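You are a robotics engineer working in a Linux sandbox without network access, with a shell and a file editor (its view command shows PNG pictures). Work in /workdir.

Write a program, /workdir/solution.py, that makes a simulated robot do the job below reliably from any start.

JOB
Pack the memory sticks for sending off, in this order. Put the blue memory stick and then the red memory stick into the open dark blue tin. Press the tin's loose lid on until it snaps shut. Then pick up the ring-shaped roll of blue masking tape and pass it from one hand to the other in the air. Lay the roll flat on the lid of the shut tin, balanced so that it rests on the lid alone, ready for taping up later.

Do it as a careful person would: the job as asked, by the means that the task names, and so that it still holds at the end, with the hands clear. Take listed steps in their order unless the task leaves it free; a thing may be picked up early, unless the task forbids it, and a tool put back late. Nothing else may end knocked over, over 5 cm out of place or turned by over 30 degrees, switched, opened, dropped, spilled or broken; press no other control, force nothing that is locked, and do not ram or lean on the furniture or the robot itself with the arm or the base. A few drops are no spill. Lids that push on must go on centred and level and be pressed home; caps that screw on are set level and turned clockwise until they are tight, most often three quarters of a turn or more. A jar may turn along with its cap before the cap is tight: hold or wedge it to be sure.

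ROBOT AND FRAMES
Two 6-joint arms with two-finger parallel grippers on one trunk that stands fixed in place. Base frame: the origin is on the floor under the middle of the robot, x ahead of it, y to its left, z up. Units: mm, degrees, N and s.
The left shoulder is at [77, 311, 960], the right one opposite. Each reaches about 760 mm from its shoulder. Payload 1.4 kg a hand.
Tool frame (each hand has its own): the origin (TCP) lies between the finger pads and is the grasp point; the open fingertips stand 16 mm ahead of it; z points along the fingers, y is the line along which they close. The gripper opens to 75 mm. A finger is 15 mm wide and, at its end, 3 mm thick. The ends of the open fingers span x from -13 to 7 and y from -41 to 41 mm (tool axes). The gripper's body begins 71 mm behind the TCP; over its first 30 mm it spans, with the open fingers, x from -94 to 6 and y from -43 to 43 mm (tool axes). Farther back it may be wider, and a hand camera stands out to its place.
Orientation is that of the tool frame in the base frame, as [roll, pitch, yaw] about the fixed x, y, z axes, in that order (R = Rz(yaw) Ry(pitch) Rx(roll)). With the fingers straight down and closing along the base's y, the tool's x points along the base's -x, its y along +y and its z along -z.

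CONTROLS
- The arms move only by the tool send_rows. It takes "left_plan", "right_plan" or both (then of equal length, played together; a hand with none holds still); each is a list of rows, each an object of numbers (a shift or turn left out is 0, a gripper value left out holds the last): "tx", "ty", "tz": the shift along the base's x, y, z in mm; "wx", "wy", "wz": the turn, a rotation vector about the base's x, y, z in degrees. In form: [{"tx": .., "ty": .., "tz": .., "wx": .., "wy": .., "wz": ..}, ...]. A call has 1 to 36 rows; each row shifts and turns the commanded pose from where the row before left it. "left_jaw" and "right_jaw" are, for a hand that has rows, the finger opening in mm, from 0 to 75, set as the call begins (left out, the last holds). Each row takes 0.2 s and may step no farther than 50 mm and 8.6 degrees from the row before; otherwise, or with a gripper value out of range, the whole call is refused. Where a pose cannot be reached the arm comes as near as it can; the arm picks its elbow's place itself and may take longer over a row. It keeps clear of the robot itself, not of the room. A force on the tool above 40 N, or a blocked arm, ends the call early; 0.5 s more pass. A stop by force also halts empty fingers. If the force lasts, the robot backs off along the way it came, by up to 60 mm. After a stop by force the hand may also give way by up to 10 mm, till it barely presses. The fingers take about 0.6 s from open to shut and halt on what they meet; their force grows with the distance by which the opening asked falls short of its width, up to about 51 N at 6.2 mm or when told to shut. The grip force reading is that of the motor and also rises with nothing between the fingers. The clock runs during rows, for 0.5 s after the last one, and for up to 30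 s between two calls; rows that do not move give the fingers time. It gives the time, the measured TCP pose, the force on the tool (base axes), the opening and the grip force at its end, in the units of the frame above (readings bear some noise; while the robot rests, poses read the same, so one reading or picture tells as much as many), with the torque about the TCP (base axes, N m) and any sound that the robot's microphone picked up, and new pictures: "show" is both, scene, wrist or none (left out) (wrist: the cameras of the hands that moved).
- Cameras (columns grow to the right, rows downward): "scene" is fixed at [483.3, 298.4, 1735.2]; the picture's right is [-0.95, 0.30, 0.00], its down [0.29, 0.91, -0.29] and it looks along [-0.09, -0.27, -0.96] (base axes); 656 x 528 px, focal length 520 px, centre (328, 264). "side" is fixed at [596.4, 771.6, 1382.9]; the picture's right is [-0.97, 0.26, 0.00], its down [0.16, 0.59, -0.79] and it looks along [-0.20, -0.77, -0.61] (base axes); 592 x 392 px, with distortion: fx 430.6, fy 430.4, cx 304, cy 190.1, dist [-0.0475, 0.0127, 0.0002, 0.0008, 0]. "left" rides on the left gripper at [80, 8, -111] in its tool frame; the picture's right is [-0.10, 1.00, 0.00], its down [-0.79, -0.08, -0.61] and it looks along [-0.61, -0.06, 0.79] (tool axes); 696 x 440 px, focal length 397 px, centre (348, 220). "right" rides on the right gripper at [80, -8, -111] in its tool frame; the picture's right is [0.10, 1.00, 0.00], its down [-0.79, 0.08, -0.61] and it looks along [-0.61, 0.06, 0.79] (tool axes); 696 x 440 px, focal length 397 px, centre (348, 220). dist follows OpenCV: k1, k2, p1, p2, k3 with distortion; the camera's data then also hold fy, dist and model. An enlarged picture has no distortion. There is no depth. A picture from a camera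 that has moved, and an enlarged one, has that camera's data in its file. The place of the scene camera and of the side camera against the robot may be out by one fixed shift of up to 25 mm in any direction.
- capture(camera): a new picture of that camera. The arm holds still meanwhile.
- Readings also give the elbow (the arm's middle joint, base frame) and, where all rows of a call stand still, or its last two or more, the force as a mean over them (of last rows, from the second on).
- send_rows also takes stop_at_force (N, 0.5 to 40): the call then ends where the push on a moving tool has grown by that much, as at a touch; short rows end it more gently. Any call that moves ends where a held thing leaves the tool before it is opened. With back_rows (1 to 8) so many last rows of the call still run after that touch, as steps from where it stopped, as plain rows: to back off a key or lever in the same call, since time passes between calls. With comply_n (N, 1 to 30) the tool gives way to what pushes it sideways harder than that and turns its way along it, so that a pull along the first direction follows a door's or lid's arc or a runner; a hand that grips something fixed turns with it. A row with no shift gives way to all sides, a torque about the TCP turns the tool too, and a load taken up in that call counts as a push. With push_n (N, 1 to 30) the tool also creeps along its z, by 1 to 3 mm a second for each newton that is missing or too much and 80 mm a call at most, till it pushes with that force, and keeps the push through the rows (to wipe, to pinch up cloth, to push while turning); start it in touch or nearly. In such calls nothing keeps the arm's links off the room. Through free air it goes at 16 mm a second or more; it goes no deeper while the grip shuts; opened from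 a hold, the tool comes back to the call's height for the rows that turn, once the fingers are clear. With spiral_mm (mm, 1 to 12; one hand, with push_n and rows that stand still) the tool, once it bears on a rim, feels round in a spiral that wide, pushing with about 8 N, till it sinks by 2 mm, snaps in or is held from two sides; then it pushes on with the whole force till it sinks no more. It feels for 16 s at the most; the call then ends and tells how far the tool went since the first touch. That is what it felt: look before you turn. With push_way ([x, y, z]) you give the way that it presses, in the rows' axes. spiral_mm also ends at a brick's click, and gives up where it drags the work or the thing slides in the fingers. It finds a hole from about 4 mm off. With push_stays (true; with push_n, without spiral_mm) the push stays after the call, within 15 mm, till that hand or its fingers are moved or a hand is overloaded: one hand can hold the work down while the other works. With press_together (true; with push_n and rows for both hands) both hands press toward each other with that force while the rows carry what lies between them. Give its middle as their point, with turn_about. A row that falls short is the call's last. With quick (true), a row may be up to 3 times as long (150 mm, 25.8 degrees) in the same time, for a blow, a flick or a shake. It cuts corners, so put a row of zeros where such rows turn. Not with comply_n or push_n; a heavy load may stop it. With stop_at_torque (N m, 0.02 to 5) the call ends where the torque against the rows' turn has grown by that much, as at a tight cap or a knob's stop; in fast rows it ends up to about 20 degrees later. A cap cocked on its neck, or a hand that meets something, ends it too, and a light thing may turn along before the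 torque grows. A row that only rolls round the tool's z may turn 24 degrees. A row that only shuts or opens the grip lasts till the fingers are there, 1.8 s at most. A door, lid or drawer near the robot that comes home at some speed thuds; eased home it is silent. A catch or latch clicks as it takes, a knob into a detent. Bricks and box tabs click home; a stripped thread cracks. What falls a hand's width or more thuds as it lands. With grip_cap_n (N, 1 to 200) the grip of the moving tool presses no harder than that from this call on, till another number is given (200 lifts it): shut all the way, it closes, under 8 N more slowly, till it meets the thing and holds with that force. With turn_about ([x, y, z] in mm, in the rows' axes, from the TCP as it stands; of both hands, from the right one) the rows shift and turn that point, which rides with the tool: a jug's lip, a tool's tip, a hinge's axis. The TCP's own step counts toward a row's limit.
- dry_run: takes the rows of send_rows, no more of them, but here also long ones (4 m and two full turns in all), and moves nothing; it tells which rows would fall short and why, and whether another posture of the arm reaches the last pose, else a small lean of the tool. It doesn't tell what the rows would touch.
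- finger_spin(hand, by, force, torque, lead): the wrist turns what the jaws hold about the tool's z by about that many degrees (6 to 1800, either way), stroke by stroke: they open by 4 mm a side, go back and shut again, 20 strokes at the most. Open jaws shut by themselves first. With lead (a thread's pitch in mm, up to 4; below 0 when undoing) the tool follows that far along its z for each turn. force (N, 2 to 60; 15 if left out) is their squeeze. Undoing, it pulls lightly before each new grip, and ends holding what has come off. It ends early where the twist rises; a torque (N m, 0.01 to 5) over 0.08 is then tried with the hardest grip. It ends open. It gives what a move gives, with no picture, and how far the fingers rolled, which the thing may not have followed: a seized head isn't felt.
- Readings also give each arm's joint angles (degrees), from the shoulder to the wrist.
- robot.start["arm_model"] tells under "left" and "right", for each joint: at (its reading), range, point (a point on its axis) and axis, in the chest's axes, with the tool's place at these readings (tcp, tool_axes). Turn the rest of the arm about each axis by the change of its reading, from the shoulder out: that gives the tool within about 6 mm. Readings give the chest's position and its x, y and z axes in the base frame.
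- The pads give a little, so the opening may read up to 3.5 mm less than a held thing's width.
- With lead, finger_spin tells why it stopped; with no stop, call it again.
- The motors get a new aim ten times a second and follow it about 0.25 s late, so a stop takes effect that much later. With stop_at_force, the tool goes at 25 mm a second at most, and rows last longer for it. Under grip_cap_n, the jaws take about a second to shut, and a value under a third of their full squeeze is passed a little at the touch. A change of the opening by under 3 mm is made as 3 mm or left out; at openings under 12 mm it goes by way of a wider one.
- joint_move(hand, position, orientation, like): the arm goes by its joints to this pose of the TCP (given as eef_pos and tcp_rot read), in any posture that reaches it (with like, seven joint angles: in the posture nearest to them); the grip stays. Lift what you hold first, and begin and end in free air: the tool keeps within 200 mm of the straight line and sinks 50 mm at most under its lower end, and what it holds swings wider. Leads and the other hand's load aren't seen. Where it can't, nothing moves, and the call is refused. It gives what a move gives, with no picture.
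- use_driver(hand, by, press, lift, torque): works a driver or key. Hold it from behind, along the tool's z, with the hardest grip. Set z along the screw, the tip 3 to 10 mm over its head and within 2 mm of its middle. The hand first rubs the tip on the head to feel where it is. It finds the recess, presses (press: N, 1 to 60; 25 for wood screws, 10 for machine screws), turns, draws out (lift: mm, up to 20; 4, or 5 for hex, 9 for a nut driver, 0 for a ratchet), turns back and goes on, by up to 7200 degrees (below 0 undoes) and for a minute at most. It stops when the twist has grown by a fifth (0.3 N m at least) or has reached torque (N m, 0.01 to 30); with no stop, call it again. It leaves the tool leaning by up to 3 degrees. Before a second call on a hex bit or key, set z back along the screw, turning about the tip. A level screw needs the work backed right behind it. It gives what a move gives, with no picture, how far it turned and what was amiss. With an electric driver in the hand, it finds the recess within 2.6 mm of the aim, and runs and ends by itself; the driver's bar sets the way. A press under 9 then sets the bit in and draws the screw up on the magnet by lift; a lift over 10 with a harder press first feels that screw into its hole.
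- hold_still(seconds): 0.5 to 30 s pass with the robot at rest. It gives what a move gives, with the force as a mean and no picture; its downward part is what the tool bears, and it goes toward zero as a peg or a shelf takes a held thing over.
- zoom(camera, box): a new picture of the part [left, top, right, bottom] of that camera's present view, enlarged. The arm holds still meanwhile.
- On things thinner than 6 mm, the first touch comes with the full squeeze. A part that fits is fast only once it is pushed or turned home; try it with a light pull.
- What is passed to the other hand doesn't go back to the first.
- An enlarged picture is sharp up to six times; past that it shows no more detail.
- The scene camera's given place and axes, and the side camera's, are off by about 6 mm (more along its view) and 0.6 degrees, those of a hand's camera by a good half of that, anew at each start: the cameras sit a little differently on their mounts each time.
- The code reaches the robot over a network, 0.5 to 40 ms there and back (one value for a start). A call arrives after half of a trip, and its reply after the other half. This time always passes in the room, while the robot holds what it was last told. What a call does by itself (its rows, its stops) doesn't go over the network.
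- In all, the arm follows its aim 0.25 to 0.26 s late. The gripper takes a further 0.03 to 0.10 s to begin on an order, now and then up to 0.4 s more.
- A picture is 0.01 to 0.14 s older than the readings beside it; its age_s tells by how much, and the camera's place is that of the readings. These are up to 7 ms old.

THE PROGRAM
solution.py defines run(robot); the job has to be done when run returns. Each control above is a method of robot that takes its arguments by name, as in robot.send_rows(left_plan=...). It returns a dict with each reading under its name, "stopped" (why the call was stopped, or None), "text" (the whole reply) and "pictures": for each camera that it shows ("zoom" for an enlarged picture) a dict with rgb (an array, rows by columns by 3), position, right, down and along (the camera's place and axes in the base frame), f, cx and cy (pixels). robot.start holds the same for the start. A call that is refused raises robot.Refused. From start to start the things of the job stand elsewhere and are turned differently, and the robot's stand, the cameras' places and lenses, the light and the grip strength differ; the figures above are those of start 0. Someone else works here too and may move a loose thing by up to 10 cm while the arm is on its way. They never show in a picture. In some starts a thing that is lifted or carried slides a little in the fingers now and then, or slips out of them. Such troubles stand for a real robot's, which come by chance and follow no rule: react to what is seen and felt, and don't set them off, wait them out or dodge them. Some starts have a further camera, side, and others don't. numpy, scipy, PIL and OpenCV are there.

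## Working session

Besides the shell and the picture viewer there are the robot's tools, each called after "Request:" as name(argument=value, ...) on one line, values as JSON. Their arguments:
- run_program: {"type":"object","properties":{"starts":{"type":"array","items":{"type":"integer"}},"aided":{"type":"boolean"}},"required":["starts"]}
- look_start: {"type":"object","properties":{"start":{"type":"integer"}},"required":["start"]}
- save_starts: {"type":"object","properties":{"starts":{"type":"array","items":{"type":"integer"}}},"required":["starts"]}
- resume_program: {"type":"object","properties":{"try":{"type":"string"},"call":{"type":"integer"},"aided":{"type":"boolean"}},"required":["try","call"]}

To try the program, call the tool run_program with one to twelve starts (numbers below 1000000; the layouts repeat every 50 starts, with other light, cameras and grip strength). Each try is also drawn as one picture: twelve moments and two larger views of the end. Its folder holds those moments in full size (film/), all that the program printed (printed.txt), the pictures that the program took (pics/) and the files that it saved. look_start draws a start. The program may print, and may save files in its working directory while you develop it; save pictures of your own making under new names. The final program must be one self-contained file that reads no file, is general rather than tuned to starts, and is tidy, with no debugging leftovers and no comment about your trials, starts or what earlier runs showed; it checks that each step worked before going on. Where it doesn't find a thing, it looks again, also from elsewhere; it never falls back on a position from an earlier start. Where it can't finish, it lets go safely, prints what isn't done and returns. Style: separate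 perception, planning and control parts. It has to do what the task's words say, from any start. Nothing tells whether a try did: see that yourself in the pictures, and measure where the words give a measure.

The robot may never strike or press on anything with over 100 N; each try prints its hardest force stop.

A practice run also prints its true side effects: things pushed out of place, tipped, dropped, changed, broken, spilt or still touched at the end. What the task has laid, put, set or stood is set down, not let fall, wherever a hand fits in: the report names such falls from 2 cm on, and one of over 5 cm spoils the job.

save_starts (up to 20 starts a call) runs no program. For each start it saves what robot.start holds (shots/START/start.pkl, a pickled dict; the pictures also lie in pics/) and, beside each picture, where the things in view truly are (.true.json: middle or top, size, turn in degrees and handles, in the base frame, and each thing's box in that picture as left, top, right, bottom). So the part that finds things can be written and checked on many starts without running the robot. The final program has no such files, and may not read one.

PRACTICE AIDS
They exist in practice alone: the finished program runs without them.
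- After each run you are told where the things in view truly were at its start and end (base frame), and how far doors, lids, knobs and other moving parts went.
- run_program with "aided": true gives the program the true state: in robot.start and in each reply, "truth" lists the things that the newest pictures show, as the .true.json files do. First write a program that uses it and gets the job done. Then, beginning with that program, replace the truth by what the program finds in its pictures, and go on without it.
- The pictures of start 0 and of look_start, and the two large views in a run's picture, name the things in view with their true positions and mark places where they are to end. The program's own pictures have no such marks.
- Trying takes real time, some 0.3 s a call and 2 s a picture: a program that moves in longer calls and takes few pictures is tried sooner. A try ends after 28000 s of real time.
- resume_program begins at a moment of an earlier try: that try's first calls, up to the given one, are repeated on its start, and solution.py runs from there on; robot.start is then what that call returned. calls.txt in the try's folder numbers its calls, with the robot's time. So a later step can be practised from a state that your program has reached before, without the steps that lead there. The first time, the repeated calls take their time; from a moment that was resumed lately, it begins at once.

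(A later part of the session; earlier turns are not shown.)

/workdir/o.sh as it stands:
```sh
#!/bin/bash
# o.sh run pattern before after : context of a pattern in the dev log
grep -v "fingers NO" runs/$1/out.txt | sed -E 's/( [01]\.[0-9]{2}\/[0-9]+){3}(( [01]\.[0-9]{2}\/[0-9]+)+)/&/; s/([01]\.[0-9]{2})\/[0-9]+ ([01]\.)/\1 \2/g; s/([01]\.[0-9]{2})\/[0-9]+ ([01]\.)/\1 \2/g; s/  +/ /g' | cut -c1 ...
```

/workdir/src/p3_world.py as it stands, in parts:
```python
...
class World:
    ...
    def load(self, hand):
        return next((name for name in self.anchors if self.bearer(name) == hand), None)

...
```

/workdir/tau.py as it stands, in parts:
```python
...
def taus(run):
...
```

```bash
cd /workdir && cat > tau2.py <<'E'
exec(open('tau.py').read().split("if __name__")[0])
run=sys.argv[1]; L=pickle.load(open(f'runs/{run}/log.pkl','rb'))
for d in taus(run):
    if int(sys.argv[2])<=d['i']<=int(sys.argv[3]): print(d['i'],d['h'][0],'%2d'%d['n'],'way',np.clip(d['way'],-9.9,9.9)[:4],'trail',d['trail'],'F',np.array(L[d['i']][d['h']+'_contact_force']),np.array(L[d['i']][d['h']+'_moment']))
E
python3 tau2.py 015_start0 44 110
```

```text
44 r  6 way [-0.40 -7.15  9.90 -9.90] trail [-0.08 -0.96  0.50 -0.53  0.21  0.26] F [ 7.70  1.80 -0.90] [-0.04  0.10  0.03]
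45 r  5 way [ 0.31  2.78  2.24 -5.12] trail [ 0.12  0.73  0.29 -0.42  0.20 -0.19] F [ 0.50  0.00  3.00] [ 0.01  0.05 -0.01]
46 r 11 way [-0.16  0.14  0.18 -0.33] trail [ 0.02 -0.19 -0.50  0.28  0.15 -0.00] F [-1.80  0.20 -0.70] [ 0.01 -0.03  0.00]
48 r  3 way [-0.57  0.23 -1.39  0.30] trail [-0.42  0.77 -0.50 -0.13 -0.41 -0.49] F [-8.70 -0.50  1.80] [ 0.00 -0.07 -0.03]
49 r 11 way [-0.13  0.08  0.11 -0.22] trail [-0.03 -0.08 -0.05  0.02  0.04  0.12] F [-2.20  0.20 -0.20] [-0.01  0.03  0.02]
51 r  5 way [-0.13  1.36  0.99 -2.17] trail [-0.38  0.57  0.35 -0.26 -0.32 -0.37] F [-3.70  0.10  1.70] [-0.04  0.07  0.01]
52 r  4 way [-0.10  0.54  0.23 -0.98] trail [-0.35  0.86  0.65 -0.86 -0.40 -0.28] F [ 5.00  0.10  4.10] [ 0.10  0.12 -0.05]
53 r  4 way [-0.16  0.03  0.16 -0.47] trail [-0.19  0.83  0.49 -0.39  0.53 -0.12] F [ 1.40  0.90  3.30] [ 0.04  0.13 -0.01]
54 r  7 way [-0.08 -5.01 -2.85  7.96] trail [-0.11 -0.90 -0.73  0.35  0.49  0.05] F [ 0.80  1.50 -2.90] [ 0.08 -0.04  0.03]
56 r 15 way [ 9.90  6.59 -9.90  9.90] trail [ 0.11  0.76 -0.40  0.15  0.22  0.21] F [ 3.70  3.00  1.00] [-0.06  0.05  0.05]
58 r  4 way [-2.77  7.66 -9.90  3.70] trail [-0.32  1.05 -1.11  0.76 -0.36 -0.41] F [-10.00  -7.90  -0.20] [ 0.07 -0.08 -0.02]
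59 r  4 way [-0.08  1.06  2.52 -3.38] trail [-0.26  1.24 -0.52  0.20 -0.37 -0.41] F [-0.20  1.30  1.70] [-0.04  0.03 -0.06]
60 r 11 way [ 0.02  0.67 -1.16  0.60] trail [-0.00 -0.18  0.01 -0.03  0.12 -0.01] F [-3.40 -2.30 -0.70] [ 0.04  0.00  0.00]
62 r  6 way [-0.32  0.81  2.69 -3.84] trail [-0.28  0.48  0.50 -0.49 -0.37 -0.37] F [ 0.60  1.40  0.70] [-0.04  0.05 -0.08]
63 r  4 way [-0.09  0.34  0.43 -1.35] trail [-0.25  0.87  0.51 -0.67 -0.37 -0.08] F [-0.50  0.40  2.00] [-0.03  0.02 -0.04]
64 r  4 way [ 0.03  0.00  0.01 -0.08] trail [-0.28  0.87  0.50 -0.59 -0.44 -0.09] F [-1.40  0.00  2.90] [-0.07  0.03 -0.03]
65 r  7 way [-0.15 -2.77 -3.99  6.89] trail [-0.12 -1.43 -0.09  0.23 -0.14 -0.07] F [ 0.10  1.10 -2.50] [ 0.03 -0.08 -0.03]
66 r 11 way [-1.51  1.35 -9.07  9.90] trail [-0.26  0.24  0.59 -0.34 -0.30 -0.55] F [-6.50 -3.60 -0.10] [-0.04 -0.06 -0.03]
68 r 10 way [-9.90 -4.24  9.90 -3.09] trail [-0.30 -1.19  0.65 -0.25  0.21  0.37] F [ 6.10  1.80 -0.80] [-0.04  0.02  0.01]
70 r  7 way [-1.29 -8.33  9.90 -9.90] trail [-0.24 -0.89  0.21 -0.40  0.17  0.34] F [ 6.20  1.40 -1.00] [ 0.00  0.09  0.07]
71 r  6 way [-0.01  3.07  2.19 -5.49] trail [-0.21  0.73  0.25 -0.28 -0.16  0.24] F [-0.30  1.60  2.40] [-0.01  0.05  0.05]
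72 r 11 way [-0.01  0.24 -0.19  0.26] trail [ 0.01 -0.25 -0.23 -0.12 -0.02 -0.13] F [ 0.00  0.20 -0.40] [ 0.00  0.00 -0.02]
74 r  3 way [ 0.23 -0.53  0.39 -0.45] trail [ 0.19 -1.13  0.43 -0.12  0.31 -0.32] F [ 4.20  1.30 -2.00] [ 0.04 -0.04 -0.02]
75 r 11 way [-0.05 -0.03 -0.37  0.44] trail [ 0.02 -0.34  0.26 -0.30  0.01  0.07] F [ 1.60  0.40  0.20] [ 0.03  0.02  0.03]
77 r  3 way [ 0.13  0.05  0.80 -0.66] trail [ 0.28 -0.51  0.29  0.00  0.31  0.45] F [ 2.00  0.20 -1.00] [-0.01  0.02  0.02]
78 r 11 way [ 0.12 -0.34 -0.29  0.36] trail [-0.10 -0.18  0.08 -0.11 -0.12 -0.12] F [ 2.40  0.50 -0.40] [ 0.01  0.03  0.02]
80 r  4 way [-0.08  1.00  0.80 -1.40] trail [-0.02  0.64  0.13 -0.13 -0.06 -0.20] F [-2.40  0.40  1.80] [ 0.00  0.01 -0.01]
81 r  4 way [-0.00  0.72 -0.01 -0.20] trail [-0.01  0.87  0.20 -1.15  0.02  0.38] F [-2.20 -0.80  2.60] [ 0.04 -0.02  0.07]
82 r  4 way [ 0.00  0.10 -0.01 -0.85] trail [-0.01  0.77  0.21 -0.30  0.14  0.16] F [-1.80 -0.50  2.30] [ 0.03  0.01  0.03]
83 r  7 way [-0.05 -4.94 -3.03  7.97] trail [ 0.05 -0.91 -0.55  0.19  0.19  0.21] F [-0.30 -0.60 -2.40] [ 0.02 -0.07  0.00]
85 r 18 way [ 9.90 -7.80  9.90 -1.25] trail [ 0.11 -0.96  0.51 -0.24 -0.49 -0.33] F [ 0.90  0.20 -1.20] [-0.01 -0.04  0.03]
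87 r  8 way [-3.92  9.90 -9.90  9.90] trail [-0.21  0.94 -0.96  0.55 -0.25 -0.13] F [-10.60  -6.10   0.30] [ 0.01 -0.05 -0.09]
88 r  4 way [ 0.29  0.80  1.60 -2.22] trail [ 0.01  1.02  0.13 -0.31  0.07  0.28] F [ 0.50  1.00  1.90] [ 0.01  0.03  0.02]
89 r 11 way [-0.22  0.42 -0.47  0.16] trail [-0.00 -0.12 -0.14 -0.00  0.01  0.11] F [-0.70  0.30 -0.20] [ 0.02  0.00 -0.04]
91 r  3 way [ 0.22 -0.88  2.28 -2.37] trail [ 0.06 -0.91  0.09 -0.17  0.22  0.25] F [ 5.40  3.30 -1.20] [-0.02  0.06  0.02]
92 r 11 way [-0.11  0.38 -0.64  0.56] trail [-0.08 -0.47  0.06 -0.30 -0.13  0.12] F [-1.40 -1.30 -0.40] [-0.01 -0.01  0.00]
94 r  3 way [ 0.19 -0.24  0.24 -0.46] trail [ 0.03 -0.97 -0.16 -0.29  0.09 -0.19] F [ 3.40  0.90 -1.10] [ 0.02  0.05 -0.03]
95 r 11 way [-0.22 -0.16 -0.66  0.39] trail [ 0.00 -0.01 -0.07 -0.31  0.06  0.04] F [-4.90 -3.60 -0.50] [-0.01 -0.01  0.02]
97 r  3 way [-0.01 -0.06  1.33 -0.77] trail [-0.02 -0.88 -0.09 -0.10  0.03  0.38] F [ 4.20  3.70 -0.30] [-0.03  0.02  0.04]
98 r 11 way [ 0.03 -0.02 -0.90  0.60] trail [-0.11 -0.11  0.27 -0.41  0.01  0.22] F [-3.40 -2.90 -0.40] [ 0.07 -0.04 -0.03]
100 r  3 way [-0.22 -0.05  0.04 -0.32] trail [-0.24 -1.00  1.37 -0.81  0.15  0.32] F [ 3.10  3.50 -0.20] [-0.02  0.01  0.02]
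101 r 11 way [ 0.08  0.22  0.82 -0.24] trail [-0.06 -0.47  0.01 -0.27 -0.09 -0.05] F [-4.50 -3.60 -0.60] [-0.01  0.03 -0.04]
103 r  4 way [ 0.07 -0.65 -3.44  3.89] trail [-0.12 -1.48  0.33 -0.23 -0.13 -0.07] F [ 0.20  0.30 -3.10] [ 0.04 -0.06  0.04]
105 r 18 way [-9.90 -9.90  9.90 -9.90] trail [-0.37 -1.37  1.08 -1.09  0.25  0.43] F [ 5.50  2.00 -0.20] [ 0.00  0.08  0.06]
106 r  6 way [-0.07  2.50  3.36 -6.23] trail [-0.32  0.84  0.07 -0.38 -0.36  0.28] F [ 0.20  0.50  0.80] [-0.05  0.04  0.04]
107 r 11 way [-0.05  0.23 -0.53  0.06] trail [-0.02 -0.11 -0.08 -0.02 -0.07 -0.07] F [ 0.30  0.10  0.80] [ 0.02 -0.03 -0.03]
109 r  3 way [-0.28  0.00  0.72 -0.48] trail [-0.10 -0.18  0.14 -0.02  0.14 -0.15] F [ 0.90  1.00 -1.90] [ 0.00 -0.05 -0.03]
110 r 11 way [ 0.18  0.17 -0.44  0.57] trail [-0.04 -0.37  0.03 -0.28 -0.04  0.05] F [-1.00  0.30 -0.50] [-0.05 -0.03 -0.02]
```

```bash
cd /workdir && for r in 0 1 7; do grep -E "^  (down|push.* 12 )" runs/015_start$r/out.txt | sed -E 's/ F .*//; s/  +/ /g' | tr '\n' ';'; echo; done; ./o.sh 015_start1 "tin@" 0 | grep -v "^--" | head -40; python3 rp.py 015_start1 55:tin 59:tin 150:tin 154:tin 165:tin 169:tin | cut -c1-200
```

```text
 down 22 [ 4.3 -1.1 0.4 -0.4 -0.6 0.1]; down 36 [ 1.6 -0.2 0.4 -0.1 -0.1 0.1]; down 52 [-0.4 -0.5 -0.7 0. 0. -0. ]; down 63 [-0.5 0. -0.6 -0.1 0.2 -0.3]; down 81 [ 3.1 0.8 0.8 0.2 -0.7 -0.1]; down 102 [ 1.6 1.4 -9.9 0.2 -0.6 0.4]; down 113 [ 1.3 -1.1 0.9 -0. 0. -0. ]; down 125 [ 2. 1.6 0.4 0.3 -0.3 0.1]; down 142 [-1.6 -0. 0.3 -0.3 0.4 0.2]; push 144 12 [460.5 -4.8 779.4]; down 157 [ 0.2 -0.1 0.1 -0.2 0.3 -0.2]; push 159 12 [459. -5.8 779.4]; down 184 [ 0.9 0.8 -0.8 0.2 -0.1 0. ]; push 186 12 [456.1 -8. 768.6]; down 198 [ 0.2 1.7 0.3 -0.1 0.2 0.1]; down 227 [ 2. 0.6 0.9 0.1 -0.3 -0. ];
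 down 27 [ 0.9 1. 4. 0. -0.1 0. ]; down 36 [-0.2 0. 0.4 0.1 0.1 0. ]; down 50 [ 2.7 0.8 1. -0.1 -0.3 0.1]; down 61 [-2.6 1.1 -5.4 0.3 0.3 0.1]; down 72 [-2. 1.3 -4. 0.3 0.2 0.2]; down 89 [0.3 1.3 1.6 0. 0.1 0.1]; down 103 [-3.9 1.9 -4.9 0.9 1. -0. ]; down 119 [ 2.5 1.1 0.4 0.1 -0.5 0.1]; down 133 [ 0.4 -1.3 -0.5 -0.2 0. -0. ]; down 145 [ 1.3 0.9 0.4 0.2 -0.1 0.1]; down 156 [ 1.3 -1. 3. 0.1 0.1 -0.2]; push 158 12 [544.9 -82.6 776.9]; down 169 [13.2 3.6 -2.1 1.3 -2. 0.4]; down 183 [-3. -0.7 -4.3 -0.3 0.8 0. ]; down 195 [ 1.4 -0.2 0.2 0.1 -0. 0. ]; down 218 [ 0.4 -0.2 -1.5 0.1 -0.1 0. ]; push 220 12 [547. -80.5 779.6]; down 232 [ 1.4 0.6 4.6 0.1 -0.1 -0. ]; down 274 [ 1.8 1. -9.3 0.2 -0.3 0. ]; down 298 [ 1.1 -0.9 1.3 -0.1 -0. -0.1]; down 315 [ 1. 0.3 2.1 -0. -0. -0. ];
 down 22 [ 2.5 -0.9 -0.3 0. -0.2 0.1]; down 33 [ 1.1 -1.7 -0.5 -0.3 -0.3 -0. ]; down 49 [ 0.4 0.7 0.2 -0.1 0.1 -0.1]; down 60 [-0.9 0.2 -0.1 -0. 0.2 -0.1]; down 72 [ 0.5 -0.2 0.4 -0.2 0. 0.3]; down 91 [-0.2 -1.5 -0. -0. 0.4 -0.2]; down 114 [-0.3 -0.6 -0.8 -0.1 0.2 0.2]; push 116 12 [379.4 -93.4 781. ]; down 141 [ 0.9 0.2 -0.8 0.2 0.1 0.2]; push 143 12 [378.6 -96. 769.6]; down 158 [-1.6 0.2 0.6 0. 0.4 0. ]; down 190 [ 0.8 -0.2 0.9 -0. -0.1 -0.2];
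 13 r tin@desk ok sh1.0 0.35 0.31 0.88/168 d25.6/3.4 [579.6 -77.9 750.1] yaw 74.3 tilt 0.1 ERR [-4.3 2.1 0.6] -1
 15 r tin@desk ok sh1.0 0.88/177 d1.0/0.2 [578.6 -77.8 749.8] yaw 74.2 tilt 0.1 ERR [-5.4 2.2 0.3] -1
 19 r tin@desk ok sh1.0 0.92/154 d2.7/2.0 [578.6 -78.2 749.2] yaw 74.1 tilt 0.0 ERR [-5.4 1.8 -0.3] -1
 22 r tin@desk ok sh0.9 0.90/135 d0.8/0.3 [578.4 -78. 749.2] yaw 74.0 tilt 0.0 ERR [-5.6 2. -0.3] -1
 25 r tin@desk ok sh1.0 0.92/154 d0.8/0.2 [578.6 -78.1 749.1] yaw 74.0 tilt 0.0 ERR [-5.4 1.9 -0.4] -1
 30 r tin@right ok sh0.8 0.89/108 d0.2/0.6 [ 6. -0.1 18.4] yaw -179.9 tilt 36.6 ERR [-5.6 1.8 1.2] -1
 34 r tin@right ok sh0.8 0.94/116 d0.3/0.1 [ 5.8 -0.1 18.6] yaw -179.9 tilt 36.6 ERR [-4.9 2.4 -0.6] -1
 55 l tin@desk ok sh0.6 0.79 0.80 0.79 0.79 0.59 0.80 0.66/95 d10.9/1.8 [559.8 -79.4 750.5] yaw 74.9 tilt 0.0 ERR [-4.2 -0.4 1. ] -0
 59 l tin@desk NO sh1.0 0.53/97 d0.0/0.0 [559.8 -79.4 750.5] yaw 74.9 tilt 0.0 ERR [-4.2 -0.4 1. ] -0
 94 l tin@desk ok sh1.0 0.83 0.81 0.82 0.81 0.81 0.81 0.81/150 d2.2/0.4 [559.7 -79.3 750.1] yaw 75.1 tilt 0.0 ERR [-4.3 -0.3 0.6] 0
 98 l tin@desk ok sh1.0 0.80/140 d2.7/0.9 [558.9 -78.6 750.1] yaw 75.4 tilt 0.0 ERR [-5.1 0.4 0.6] 0
 101 l tin@desk ok sh1.0 0.82/150 d0.5/0.1 [558.9 -78.6 750.1] yaw 75.4 tilt 0.0 ERR [-5.1 0.4 0.6] 0
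 107 l tin@desk ok sh0.9 0.86/153 d3.4/1.4 [558.9 -78.5 750.2] yaw 75.0 tilt 0.0 ERR [-8.1 1.5 0.7] 3
 124 r tin@desk ok sh0.7 0.86/117 d4.4/2.1 [557.7 -78.6 750.2] yaw 74.2 tilt 0.0 ERR [-9.3 1.4 0.7] 2
 128 r tin@desk ok sh0.8 0.93/150 d1.8/0.3 [557.7 -78.7 750. ] yaw 74.2 tilt 0.0 ERR [-9.3 1.3 0.5] 2
 131 r tin@desk ok sh0.7 0.95/134 d0.7/0.2 [557.8 -78.7 750. ] yaw 74.1 tilt 0.0 ERR [-9.2 1.3 0.5] 2
 137 r tin@desk ok sh1.0 0.84 0.83 0.83 0.84 0.89 0.83 0.83/166 d3.8/1.7 [557.9 -78.3 750.5] yaw 74.0 tilt 0.0 ERR [-11.1 -1.3 1. ] 2
 150 r tin@desk ok sh1.0 0.80 0.74 0.90/152 d7.8/1.3 [548.7 -75.3 750.6] yaw 73.0 tilt 0.0 ERR [-20.3 1.7 1.1] 1
 154 r tin@desk NO sh0.3 0.45/21 d0.0/0.0 [548.7 -75.3 750.6] yaw 73.0 tilt 0.0 ERR [-20.3 1.7 1.1] 1
 165 r tin@desk ok sh0.9 0.82 0.91 0.90/150 d1.3/1.4 [546.8 -75.7 750.3] yaw 73.9 tilt 0.0 ERR [-19.2 2.3 0.8] 1
 169 r tin@desk ok sh0.2 0.92/49 d5.7/0.4 [549.6 -75.8 750.6] yaw 73.6 tilt 0.0 ERR [-16.4 1.2 1.1] 1
 200 r tin@desk ok sh0.9 0.87/151 d2.4/0.8 [548.7 -76.5 750.4] yaw 73.1 tilt 0.1 ERR [-17.3 0.5 0.9] 0
 204 r tin@desk ok sh0.2 0.93/41 d5.5/1.3 [549.3 -76.3 750.9] yaw 73.1 tilt 0.1 ERR [-16.7 0.7 1.4] 0
 207 r tin@desk ok sh0.3 1.00/53 d2.9/0.4 [549.7 -76.1 750.4] yaw 73.1 tilt 0.1 ERR [-16.3 0.9 0.9] 0
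 210 r tin@desk ok sh0.2 1.00/36 d0.9/0.5 [549.8 -76.1 750.4] yaw 73.1 tilt 0.1 ERR [-16.2 0.9 0.9] 0
 213 r tin@desk ok sh0.2 1.00/38 d1.1/0.5 [550.1 -76.1 750.5] yaw 73.1 tilt 0.1 ERR [-15.9 0.9 1. ] 0
 216 r tin@desk ok sh0.3 0.88/43 d0.7/0.4 [550.1 -76.1 750.6] yaw 73.0 tilt 0.0 ERR [-15.9 0.9 1.1] 0
 303 r shut tin@desk ok sh0.9 0.54 0.54 0.96/101 d17.9/1.2 [564.2 -77. 750. ] yaw 72.3 tilt 0.0 ERR [-0.8 -0. -0.5] 0
 307 r shut tin@desk NO sh0.1 0.00/0 d0.0/0.0 [564.2 -77. 750. ] yaw 72.3 tilt 0.0 ERR [-0.8 -0. -0.5] 0
 310 r shut tin@desk NO sh0.1 0.00/0 d0.0/0.0 [564.2 -77. 750. ] yaw 72.3 tilt 0.0 ERR [-0.8 -0. -0.5] 0
 313 r shut tin@desk NO sh0.2 0.00/0 d0.0/0.0 [564.2 -77. 750. ] yaw 72.3 tilt 0.0 ERR [-0.8 -0. -0.5] 0
55:tin tin plain 0.79 107 surprise 3.0 2.5 [ 2.7 -9.5  4.9 -0.8 -1.6 -0.2] sd [4.6 2.8 4.  0.8 2.6 0.7]
   sight 0.68 [ 19.9 -16.    0.    0.    0.    0.8] 0.79 107 surprise 3.1 2.6
   -> True [559.8 -79.4   0. ] 75 0.0
59:tin tin plain 0.53 97 surprise 3.4 2.3 [ 3.7  2.   1.4 -0.1  0.9  0.4] sd [2.  1.9 2.  0.5 0.6 0.5]
   -> False [559.8 -79.4   0. ] 75 0.0
150:tin tin plain 0.8 137 surprise 4.2 3.1 [-5.8  1.2  3.9  1.3  0.5  0.3] sd [3.3 3.2 2.7 0.6 0.6 0.8]
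   sight 0.73 [-0.5  5.4  0.   0.   0.  -0.6] 0.9 152 surprise 5.1 2.1
   -> True [548.7 -75.3   0. ] 73 0.0
154:tin tin plain 0.45 21 surprise 3.0 2.2 [ 4.8  2.9 -4.8  0.3 -0.6  0.3] sd [2.6 2.2 2.4 0.5 0.6 0.6]
   -> False [548.7 -75.3   0. ] 73 0.0
165:tin tin plain 0.82 140 surprise 4.4 3.5 [ 5.7  6.2 -3.6  1.7  1.1  2.3] sd [3.7 3.3 3.3 0.6 2.4 1.3]
   sight 0.75 [-3.1 -3.2  0.   0.  -0.  -0.5] 0.9 150 surprise 2.0 1.8
   -> True [546.8 -75.7   0. ] 74 0.0
169:tin tin plain 0.92 49 surprise 3.0 1.3 [ 5.6 -1.2 -0.7  0.2 -0.3  0.4] sd [2.5 2.3 2.3 0.5 0.6 0.6]
   -> True [549.6 -75.8   0. ] 74 0.0
```

View /tmp/m.png

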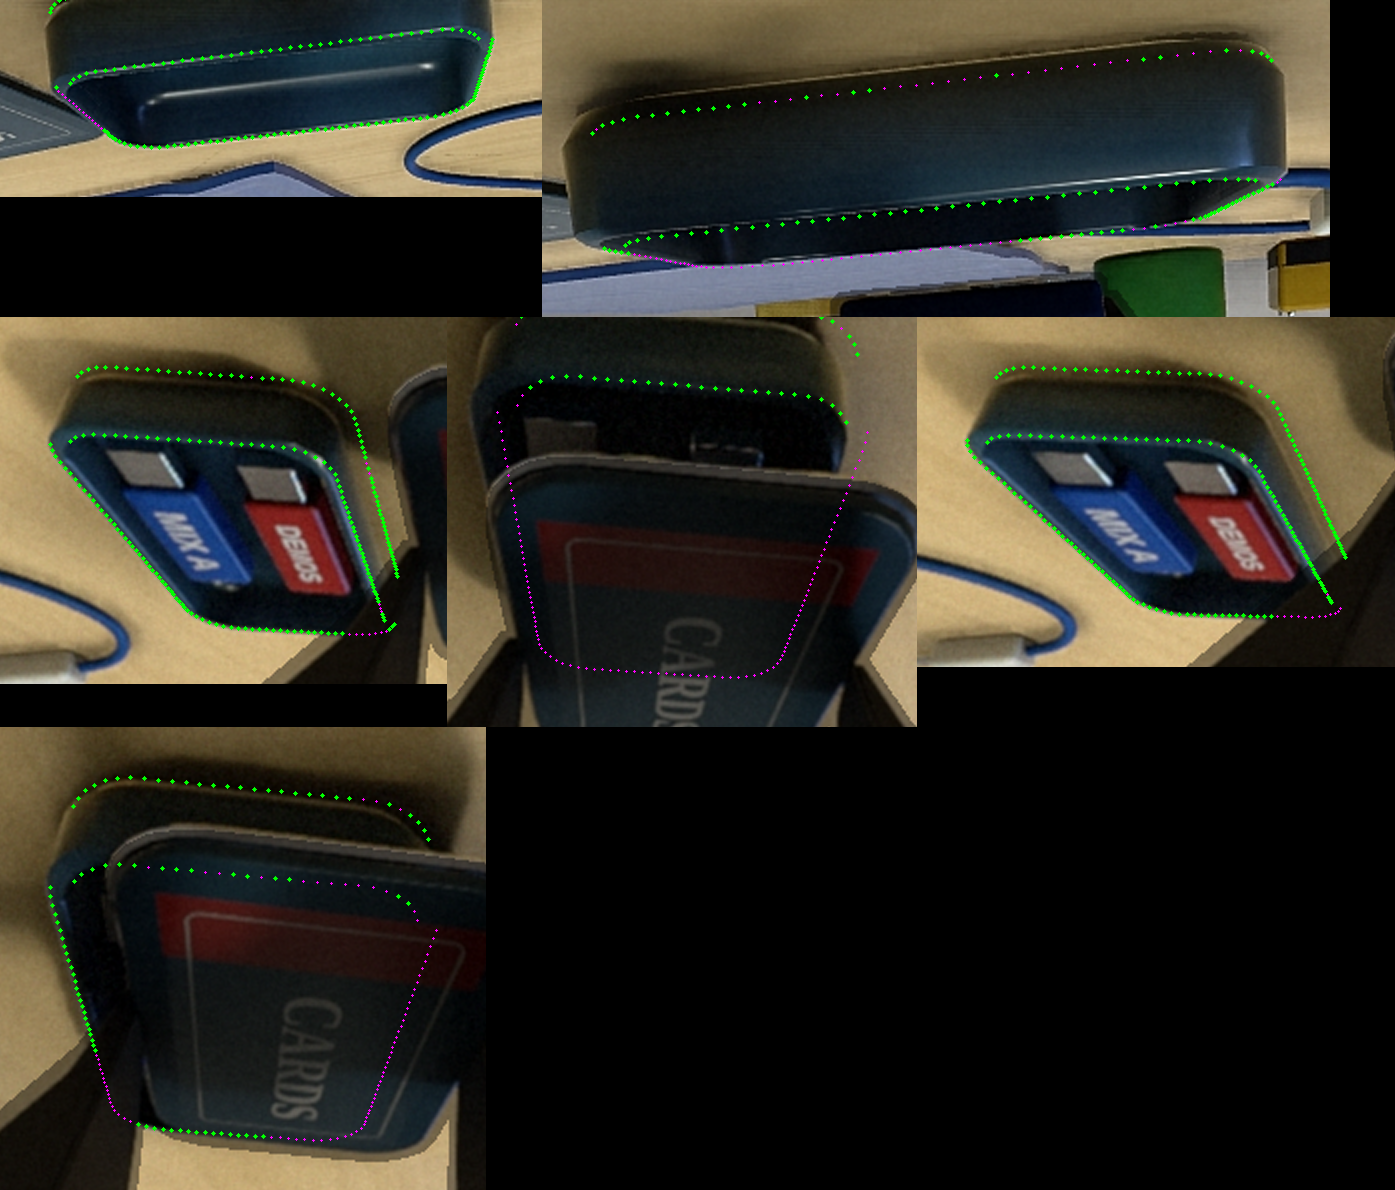

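```bash
cd /workdir && ./o.sh 015_start0 "homed 140" 4 48 | grep -v "lid@right" | cut -c1-150; python3 rp.py 015_start1 45:blue 48:blue 53:blue 55:blue 015_start0/140:tin 015_start0/155:tin 015_start7/112:tin 2>&1| cut -c1-200
```

```text
 137 r tin@desk ok sh0.3 0.98/59 d2.1/0.2 [461.7 -2.5 748.2] yaw 82.0 tilt 0.1 ERR [-7.3 -9.5 -1.3] -1
 140 r tin@desk ok sh0.3 1.00/57 d0.5/0.4 [461.6 -2.6 748.2] yaw 82.0 tilt 0.1 ERR [-7.4 -9.6 -1.3] -1
 homed 140 [-0.6 -0.5 1.2 0. -0.4 -0.1]
 down 142 [-1.6 -0. 0.3 -0.3 0.4 0.2] F [4.1, 2.4, 2.3]
 push 143 6 [461.8 -5.2 781.1] F [4.4, 3.9, 6.8] ([468.0, 7.0, 758.0], 750.0) ([471.0, 10.0, 769.0], 767.0)
 push 144 12 [460.5 -4.8 779.4] F [2.9, 2.0, 12.4] ([468.0, 7.0, 758.0], 750.0) ([471.0, 10.0, 768.0], 767.0)
 push 145 17 [459.5 -5.8 777.7] F [-1.7, -1.6, 16.7] ([468.0, 7.0, 758.0], 750.0) ([471.0, 10.0, 768.0], 767.0)
 push 146 22 [457.2 -6.6 774.8] F [5.0, 2.8, 22.4] ([468.0, 7.0, 758.0], 750.0) ([471.0, 10.0, 768.0], 767.0)
 push 147 28 [454.4 -7.9 770.7] F [-1.9, -1.0, 27.4] ([468.0, 7.0, 758.0], 750.0) ([471.0, 10.0, 768.0], 767.0)
 push 148 1 [460.3 -4.4 781.8] F [0.6, 0.1, 3.8] ([468.0, 7.0, 758.0], 750.0) ([470.0, 10.0, 769.0], 767.0)
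 151 r tin@desk ok sh0.8 0.90/145 d4.0/0.9 [461. -2. 748.2] yaw 82.2 tilt 0.1 ERR [-7. -9. -1.3] -1
 155 r tin@desk ok sh0.3 0.98/57 d1.5/0.3 [461.3 -1.9 748.2] yaw 82.1 tilt 0.1 ERR [-6.7 -8.9 -1.3] -1
 homed 155 [-0. -0.3 0.5 0. -0.3 -0.2]
 down 157 [ 0.2 -0.1 0.1 -0.2 0.3 -0.2] F [-0.5, -1.1, 2.7]
 push 158 6 [459.5 -5.4 781.1] F [-3.0, -1.4, 6.5] ([468.0, 7.0, 758.0], 750.0) ([469.0, 10.0, 768.0], 767.0)
 push 159 12 [459. -5.8 779.4] F [0.9, 1.1, 12.0] ([468.0, 7.0, 758.0], 750.0) ([469.0, 10.0, 768.0], 767.0)
 push 160 17 [457.7 -6.3 777.2] F [1.1, -0.8, 16.3] ([468.0, 7.0, 758.0], 750.0) ([469.0, 10.0, 768.0], 767.0)
 push 161 22 [456.2 -7.3 773.3] F [0.7, -0.7, 19.7] ([468.0, 7.0, 758.0], 750.0) ([468.0, 10.0, 768.0], 767.0)
 push 162 28 [453.4 -9.3 763. ] F [1.3, 1.2, 24.7] ([467.0, 7.0, 758.0], 750.0) ([468.0, 10.0, 768.0], 766.0)
 push 163 1 [456.2 -8.4 771.5] F [-1.3, -0.7, 2.6] ([465.0, 5.0, 758.0], 750.0) ([465.0, 7.0, 769.0], 767.0)
 166 r tin@desk ok sh0.8 0.90/146 d4.2/0.6 [460. -1.7 748.4] yaw 82.2 tilt 0.1 ERR [-5. -8.7 -1.1] -1
 170 r tin@desk ok sh0.4 0.99/69 d1.5/0.4 [459.9 -2.1 748.4] yaw 82.0 tilt 0.1 ERR [-5.1 -9.1 -1.1] -1
 173 r tin@desk ok sh0.3 1.00/58 d0.6/0.1 [459.8 -2.2 748.4] yaw 82.0 tilt 0.1 ERR [-5.2 -9.1 -1.1] -1
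 176 r tin@desk ok sh0.4 0.99/69 d1.1/0.2 [459.7 -2.5 748.4] yaw 81.9 tilt 0.1 ERR [-5.3 -9.5 -1.1] -1
 179 r tin@desk ok sh0.4 0.99/68 d0.4/0.2 [459.5 -2.6 748.4] yaw 81.8 tilt 0.1 ERR [-5.5 -9.6 -1.1] -1
 182 r tin@desk ok sh0.3 0.98/65 d0.5/0.1 [459.5 -2.8 748.4] yaw 81.8 tilt 0.1 ERR [-5.5 -9.7 -1.1] -1
 homed 182 [-0.1 0.1 -1.3 0.1 -0.1 -0. ]
 down 184 [ 0.9 0.8 -0.8 0.2 -0.1 0. ] F [-0.2, 0.5, 3.2]
 push 185 6 [457.4 -8.1 771.3] F [0.2, 1.5, 7.2] ([466.0, 8.0, 758.0], 750.0) ([466.0, 8.0, 770.0], 768.0)
 # 186 heard: snap
 push 186 12 [456.1 -8. 768.6] F [1.7, 0.9, 12.5] ([466.0, 8.0, 758.0], 750.0) ([466.0, 8.0, 769.0], 767.0)
 push 187 1 [456.8 -6.8 771.3] F [-4.7, -3.4, 2.8] ([466.0, 8.0, 758.0], 750.0) ([466.0, 8.0, 769.0], 767.0)
 jaw 188 right 75.0 -> 74.9 grip 0.1 F [1.8, 1.5, 0.6]
PLAN #189 t=308 left roll -> desk [494.3 -11.5 120. ] yaw -157.3 tilt 80.0 pitch 10 open 44 merit 16 (-1, 30)
 192 l roll@desk ok sh1.0 0.99/301 d9.7/1.4 [573.1 271.7 748.5] yaw -3.3 tilt 0.0 ERR [ 7.1 -6.3 -1. ] 0
 196 l roll@desk ok sh0.9 0.99/290 d0.9/0.3 [573.5 271.6 748.4] yaw -3.5 tilt 0.0 ERR [ 7.5 -6.4 -1.1] 0
 homed 196 [ 1.6 0.9 1.8 -0.1 -0.3 0.1]
 down 198 [ 0.2 1.7 0.3 -0.1 0.2 0.1] F [0.0, 0.7, 2.3]
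 jaw 199 left 0 -> 19.0 grip 34.8 F [-3.7, -0.6, 0.6]
 201 l roll@left ok sh0.8 0.99/253 d3.2/0.4 [ -2.7 -46.1 21.8] yaw -149.8 tilt 10.0 ERR [ 8.4 -7.1 -1.6] 0
 205 l roll@left ok sh0.8 0.98/250 d0.1/0.2 [ -2.6 -46.1 21.8] yaw -150.0 tilt 10.1 ERR [-1. -3.2 -1.7] 0
 206 r roll@left ok sh0.9 0.88/240 d10.5/1.0 [ -7.4 -46.4 -2.4] yaw -149.9 tilt 10.6 ERR [-6.6 -6.9 -1.9] 0
 209 r roll@left ok sh0.9 0.96/244 d1.6/0.6 [ -7.5 -46.4 -2.4] yaw -149.8 tilt 10.6 ERR [-6.1 -8.6 -1.2] 0
45:blue blue stick plain 0.88 95 surprise 2.7 2.5 [-1.8  2.2  7.2  0.1 -1.   0.7] sd [2.9 3.  3.6 0.9 1.1 0.7]
   -> True [546.4  95.5   0. ] 89 0.0
48:blue blue stick plain 1.0 105 surprise 0.9 0.8 [-0.1 -0.2  0.5  0.   0.1  0. ] sd [0.8 0.9 1.  0.7 0.6 0.3]
   -> True [546.4  95.4   0. ] 89 0.0
53:blue blue stick plain 1.0 94 surprise 7.7 7.3 [-2.8 -0.2 -4.1  0.2 21.1  0.1] sd [2. 2. 2. 3. 3. 3.]
   sight 0.37 [-14.    0.1   0.    0.1  -0.   17.1] 0.96 91 surprise 7.3 7.0
   -> True [ 8.5 -0.1 18.1] 90 59.2
55:blue blue stick plain 0.87 82 surprise 2.0 2.0 [-1.   0.3  0.  -0.1 -0.4 -0.3] sd [0.3 0.2 1.1 1.  3.1 0.5]
   sight 0.47 [   8.6   12.2   -0.    -1.5    1.  -146.5] 0.88 77 surprise 42.5 33.8
   -> True [ 9.  -0.1 17.2] 90 58.7
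140:tin tin plain 1.0 57 surprise 2.4 2.3 [ 0.5 -0.2  0.   0.1 -0.3 -0.1] sd [0.8 0.8 0.9 0.5 0.4 0.3]
   -> True [461.6  -2.6   0. ] 82 0.1
155:tin tin plain 0.98 57 surprise 1.6 1.5 [ 1.2  0.9 -0.1  0.2 -0.1 -0.2] sd [2.4 2.2 2.1 0.5 0.5 0.6]
   -> True [461.3  -1.9   0. ] 82 0.1
112:tin tin plain 0.96 27 surprise 0.8 0.5 [-0.2  0.   0.1  0.   0.1 -0.1] sd [0.7 0.7 0.8 0.5 0.4 0.3]
   -> True [380.9 -94.2   0. ] 81 0.1
```

View /tmp/m.png

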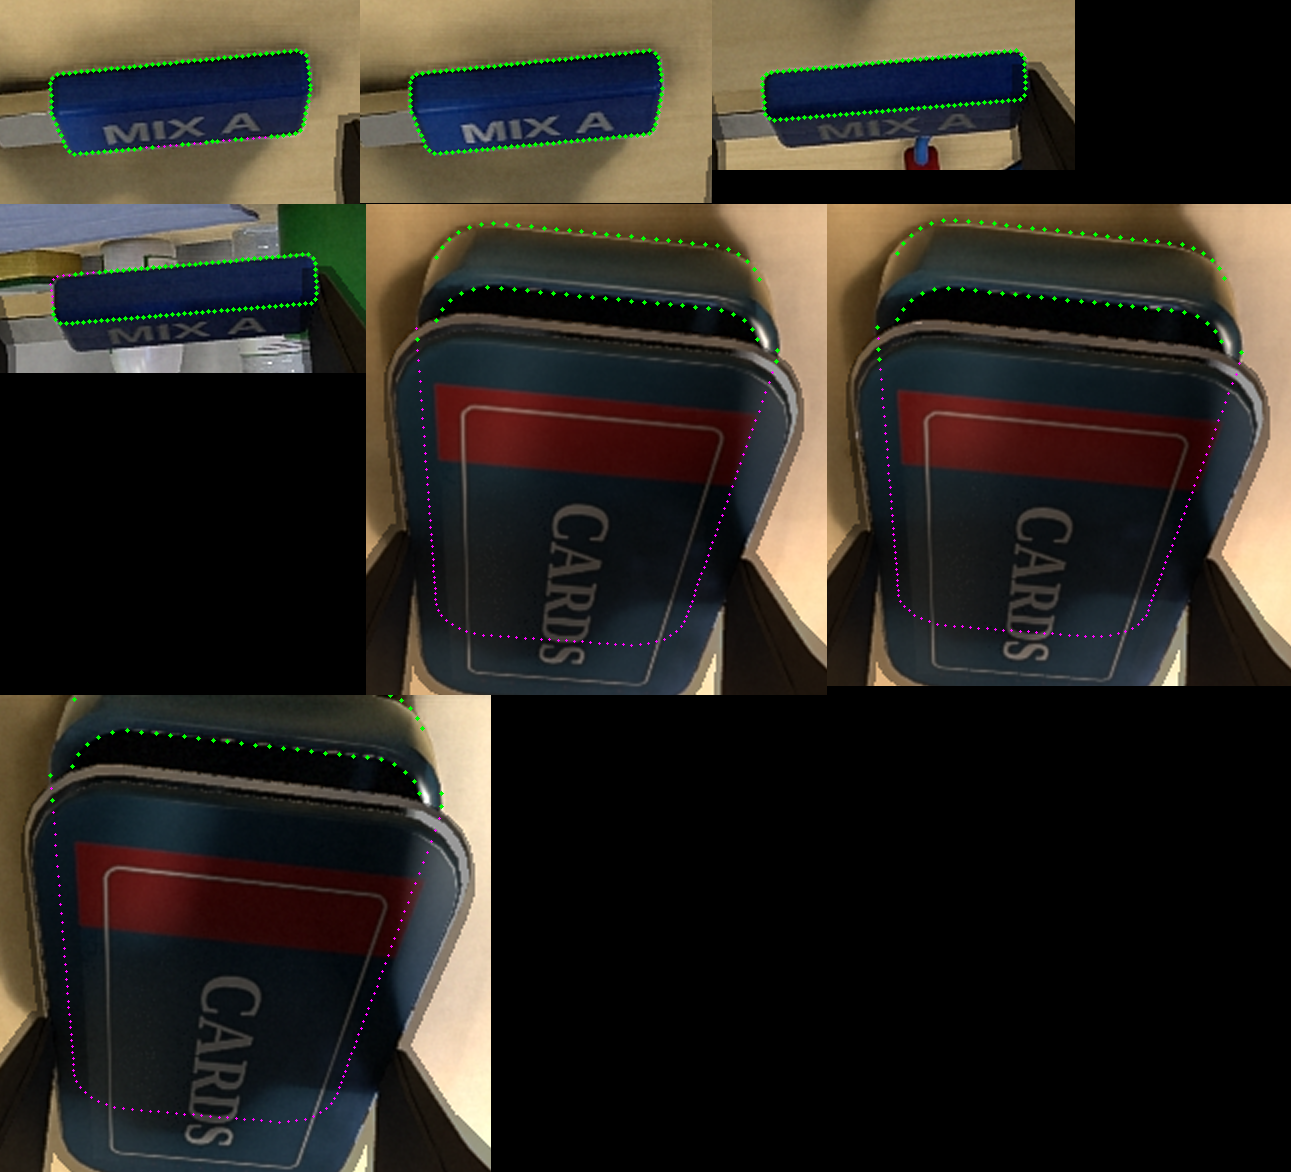

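```bash
cd /workdir && ./o.sh 015_start0 "^ (140|155|151|166|182) r lid" 0 | cut -c1-170;  ./o.sh 015_start7 "homed 112" 3 34 | cut -c1-150
```

```text
 140 r lid@right ok sh0.8 0.78 0.81 0.80 0.80 0.41 0.37 0.32/102 d0.0/0.0 [ 2.3 -0.1 16.8] yaw 180.0 tilt 17.2 ERR [ -6.6 -12.2 -0.5] -1
--
 151 r lid@right ok sh0.8 0.85 0.85 0.86 0.84 0.33 0.38 0.86/260 d0.4/2.3 [ 2.4 -0.2 16.4] yaw 180.0 tilt 19.5 ERR [ -9.7 -10.7 -0.8] -1
--
 155 r lid@right ok sh0.8 0.82 0.82 0.81 0.81 0.40 0.31 0.33/98 d0.1/0.1 [ 2.4 -0.1 16.5] yaw -180.0 tilt 19.4 ERR [ -5.9 -10.9 0.1] -1
--
 166 r lid@right ok sh0.8 0.31 0.31 0.80 0.80 0.80 0.78 0.76/216 d10.7/0.5 [-2.3 -0.1 6.9] yaw -179.6 tilt 19.1 ERR [-8.4 -9.9 -1.2] -1
--
 182 r lid@right ok sh0.7 0.75 0.73 0.75 0.74 0.34 0.30 0.33/93 d0.0/0.0 [-2.1 -0.1 6.6] yaw -179.6 tilt 19.1 ERR [ -5. -11.8 -0.6] -1
 109 r tin@desk ok sh0.2 1.00/28 d0.3/0.0 [380.9 -94.2 748.5] yaw 81.0 tilt 0.1 ERR [-4.1 -1.2 -1. ] -0
 112 r lid@right ok sh0.8 0.78 0.77 0.77 0.77 0.43 0.28 0.34/111 d0.0/0.0 [ 5.8 -0.1 15.6] yaw -179.8 tilt 18.0 ERR [-4.7 -3. 0.4] -0
 112 r tin@desk ok sh0.2 0.96/27 d0.2/0.1 [380.9 -94.2 748.6] yaw 81.0 tilt 0.1 ERR [-4.1 -1.2 -0.9] -0
 homed 112 [ 0.4 -1.2 0.7 -0.1 -0.1 0.1]
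 down 114 [-0.3 -0.6 -0.8 -0.1 0.2 0.2] F [-0.5, -1.0, 2.3]
 push 115 6 [380.3 -93.3 782.5] F [-1.3, -1.2, 6.8] ([385.0, -93.0, 758.0], 750.0) ([385.0, -90.0, 768.0], 767.0)
 push 116 12 [379.4 -93.4 781. ] F [0.8, 1.1, 12.6] ([385.0, -93.0, 758.0], 750.0) ([385.0, -90.0, 768.0], 767.0)
 push 117 17 [378.7 -94.1 778.4] F [0.5, -0.7, 16.7] ([385.0, -93.0, 758.0], 750.0) ([385.0, -90.0, 768.0], 767.0)
 push 118 22 [378.3 -95.2 775.2] F [-1.5, 0.4, 20.8] ([385.0, -93.0, 758.0], 750.0) ([385.0, -90.0, 768.0], 766.0)
 push 119 28 [373.6 -99.2 763.2] F [0.0, 0.6, 24.6] ([383.0, -94.0, 758.0], 750.0) ([383.0, -92.0, 768.0], 767.0)
 push 120 1 [378.3 -95.4 766.8] F [-2.5, -1.4, 4.4] ([383.0, -94.0, 758.0], 750.0) ([383.0, -92.0, 768.0], 767.0)
 123 r lid@right ok sh0.8 0.20 0.26 0.75 0.50 0.34 0.26 0.78/235 d16.2/1.4 [-0. -0.1 0.4] yaw -179.9 tilt 16.9 ERR [-4.9 -2.4 -0.9] 0
 123 r tin@desk ok sh0.9 0.95/159 d2.1/0.9 [380.6 -94.3 748.6] yaw 81.5 tilt 0.1 ERR [-3.4 -0.3 -0.9] -1
 127 r lid@right ok sh0.7 0.09 0.77 0.74 0.74 0.37 0.59 0.36/107 d3.3/2.4 [ 1. -0.1 3.5] yaw -179.9 tilt 14.5 ERR [-3. -3.2 -0.1] -1
 127 r tin@desk ok sh0.2 0.98/44 d1.4/0.1 [380.6 -94.6 748.7] yaw 81.4 tilt 0.1 ERR [-3.4 -0.6 -0.8] -1
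 130 r lid@right ok sh0.7 0.71 0.73 0.73 0.75 0.37 0.33 0.32/97 d0.0/0.1 [ 1. -0.1 3.6] yaw -179.9 tilt 14.5 ERR [-3.6 -2.7 0.5] -0
 130 r tin@desk ok sh0.2 0.98/43 d0.3/0.1 [380.7 -94.6 748.7] yaw 81.4 tilt 0.1 ERR [-3.4 -0.7 -0.8] -1
 133 r lid@right ok sh0.7 0.74 0.76 0.77 0.76 0.37 0.31 0.37/111 d0.0/0.0 [ 1. -0.1 3.6] yaw -179.9 tilt 14.5 ERR [-3.8 -2.2 0.5] -1
 133 r tin@desk ok sh0.2 1.00/43 d0.4/0.1 [380.6 -94.6 748.7] yaw 81.4 tilt 0.1 ERR [-3.4 -0.6 -0.8] -1
 136 r lid@right ok sh0.7 0.75 0.75 0.74 0.74 0.36 0.34 0.34/103 d0.0/0.0 [ 1. -0.1 3.6] yaw -179.9 tilt 14.5 ERR [-3.5 -3. 0.1] -1
 136 r tin@desk ok sh0.3 0.94/51 d0.2/0.2 [380.6 -94.7 748.7] yaw 81.4 tilt 0.1 ERR [-3.4 -0.7 -0.8] -1
 139 r lid@right ok sh0.7 0.77 0.74 0.77 0.76 0.33 0.32 0.35/106 d0.0/0.0 [ 1. -0.1 3.6] yaw -179.9 tilt 14.5 ERR [-2.9 -2.7 -0.1] -1
 139 r tin@desk ok sh0.2 0.98/41 d0.3/0.1 [380.6 -94.7 748.7] yaw 81.4 tilt 0.1 ERR [-3.4 -0.8 -0.8] -1
 homed 139 [-0.3 -1.1 -0.7 -0.2 0.2 -0. ]
 down 141 [ 0.9 0.2 -0.8 0.2 0.1 0.2] F [-2.6, -1.9, 8.9]
 push 142 6 [379.4 -95.3 771.2] F [0.3, -0.9, 8.0] ([384.0, -93.0, 758.0], 750.0) ([384.0, -93.0, 770.0], 768.0)
 # 143 heard: snap
 push 143 12 [378.6 -96. 769.6] F [1.4, 0.1, 12.8] ([384.0, -93.0, 758.0], 750.0) ([384.0, -93.0, 769.0], 767.0)
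 push 144 1 [379.8 -95.8 770.9] F [-2.5, -2.0, 3.3] ([384.0, -93.0, 759.0], 750.0) ([384.0, -93.0, 769.0], 767.0)
 jaw 145 right 75.0 -> 74.9 grip 0.1 F [-3.4, -1.8, 1.5]
PLAN #146 t=240 left roll -> desk [494.3 -11.7 120. ] yaw 10.1 tilt 80.0 pitch 10 open 44 merit 16 (-1, 30)
 149 l roll@desk ok sh0.9 0.98/283 d5.7/1.1 [504.5 246.5 748.6] yaw 0.9 tilt 0.0 ERR [-2.5 -0.5 -0.9] 0
 153 l roll@desk ok sh0.8 0.99/282 d1.4/0.2 [504.4 246.4 748.6] yaw 1.0 tilt 0.0 ERR [-2.6 -0.6 -0.9] 0
 156 l roll@desk ok sh0.8 0.99/268 d1.0/0.2 [504.3 246.5 748.6] yaw 0.9 tilt 0.0 ERR [-2.7 -0.5 -0.9] 0
 homed 156 [ 0.6 0.8 -0.2 0.1 -0.3 -0.1]
 down 158 [-1.6 0.2 0.6 0. 0.4 0. ] F [0.4, -1.5, 1.3]
 jaw 159 left 0 -> 18.2 grip 32.9 F [0.3, 0.6, 0.7]
 161 l roll@left ok sh0.8 1.00/255 d3.7/3.5 [ -1.2 -46.3 21.8] yaw 90.2 tilt 13.1 ERR [-3. 0.3 -1.2] 0
```

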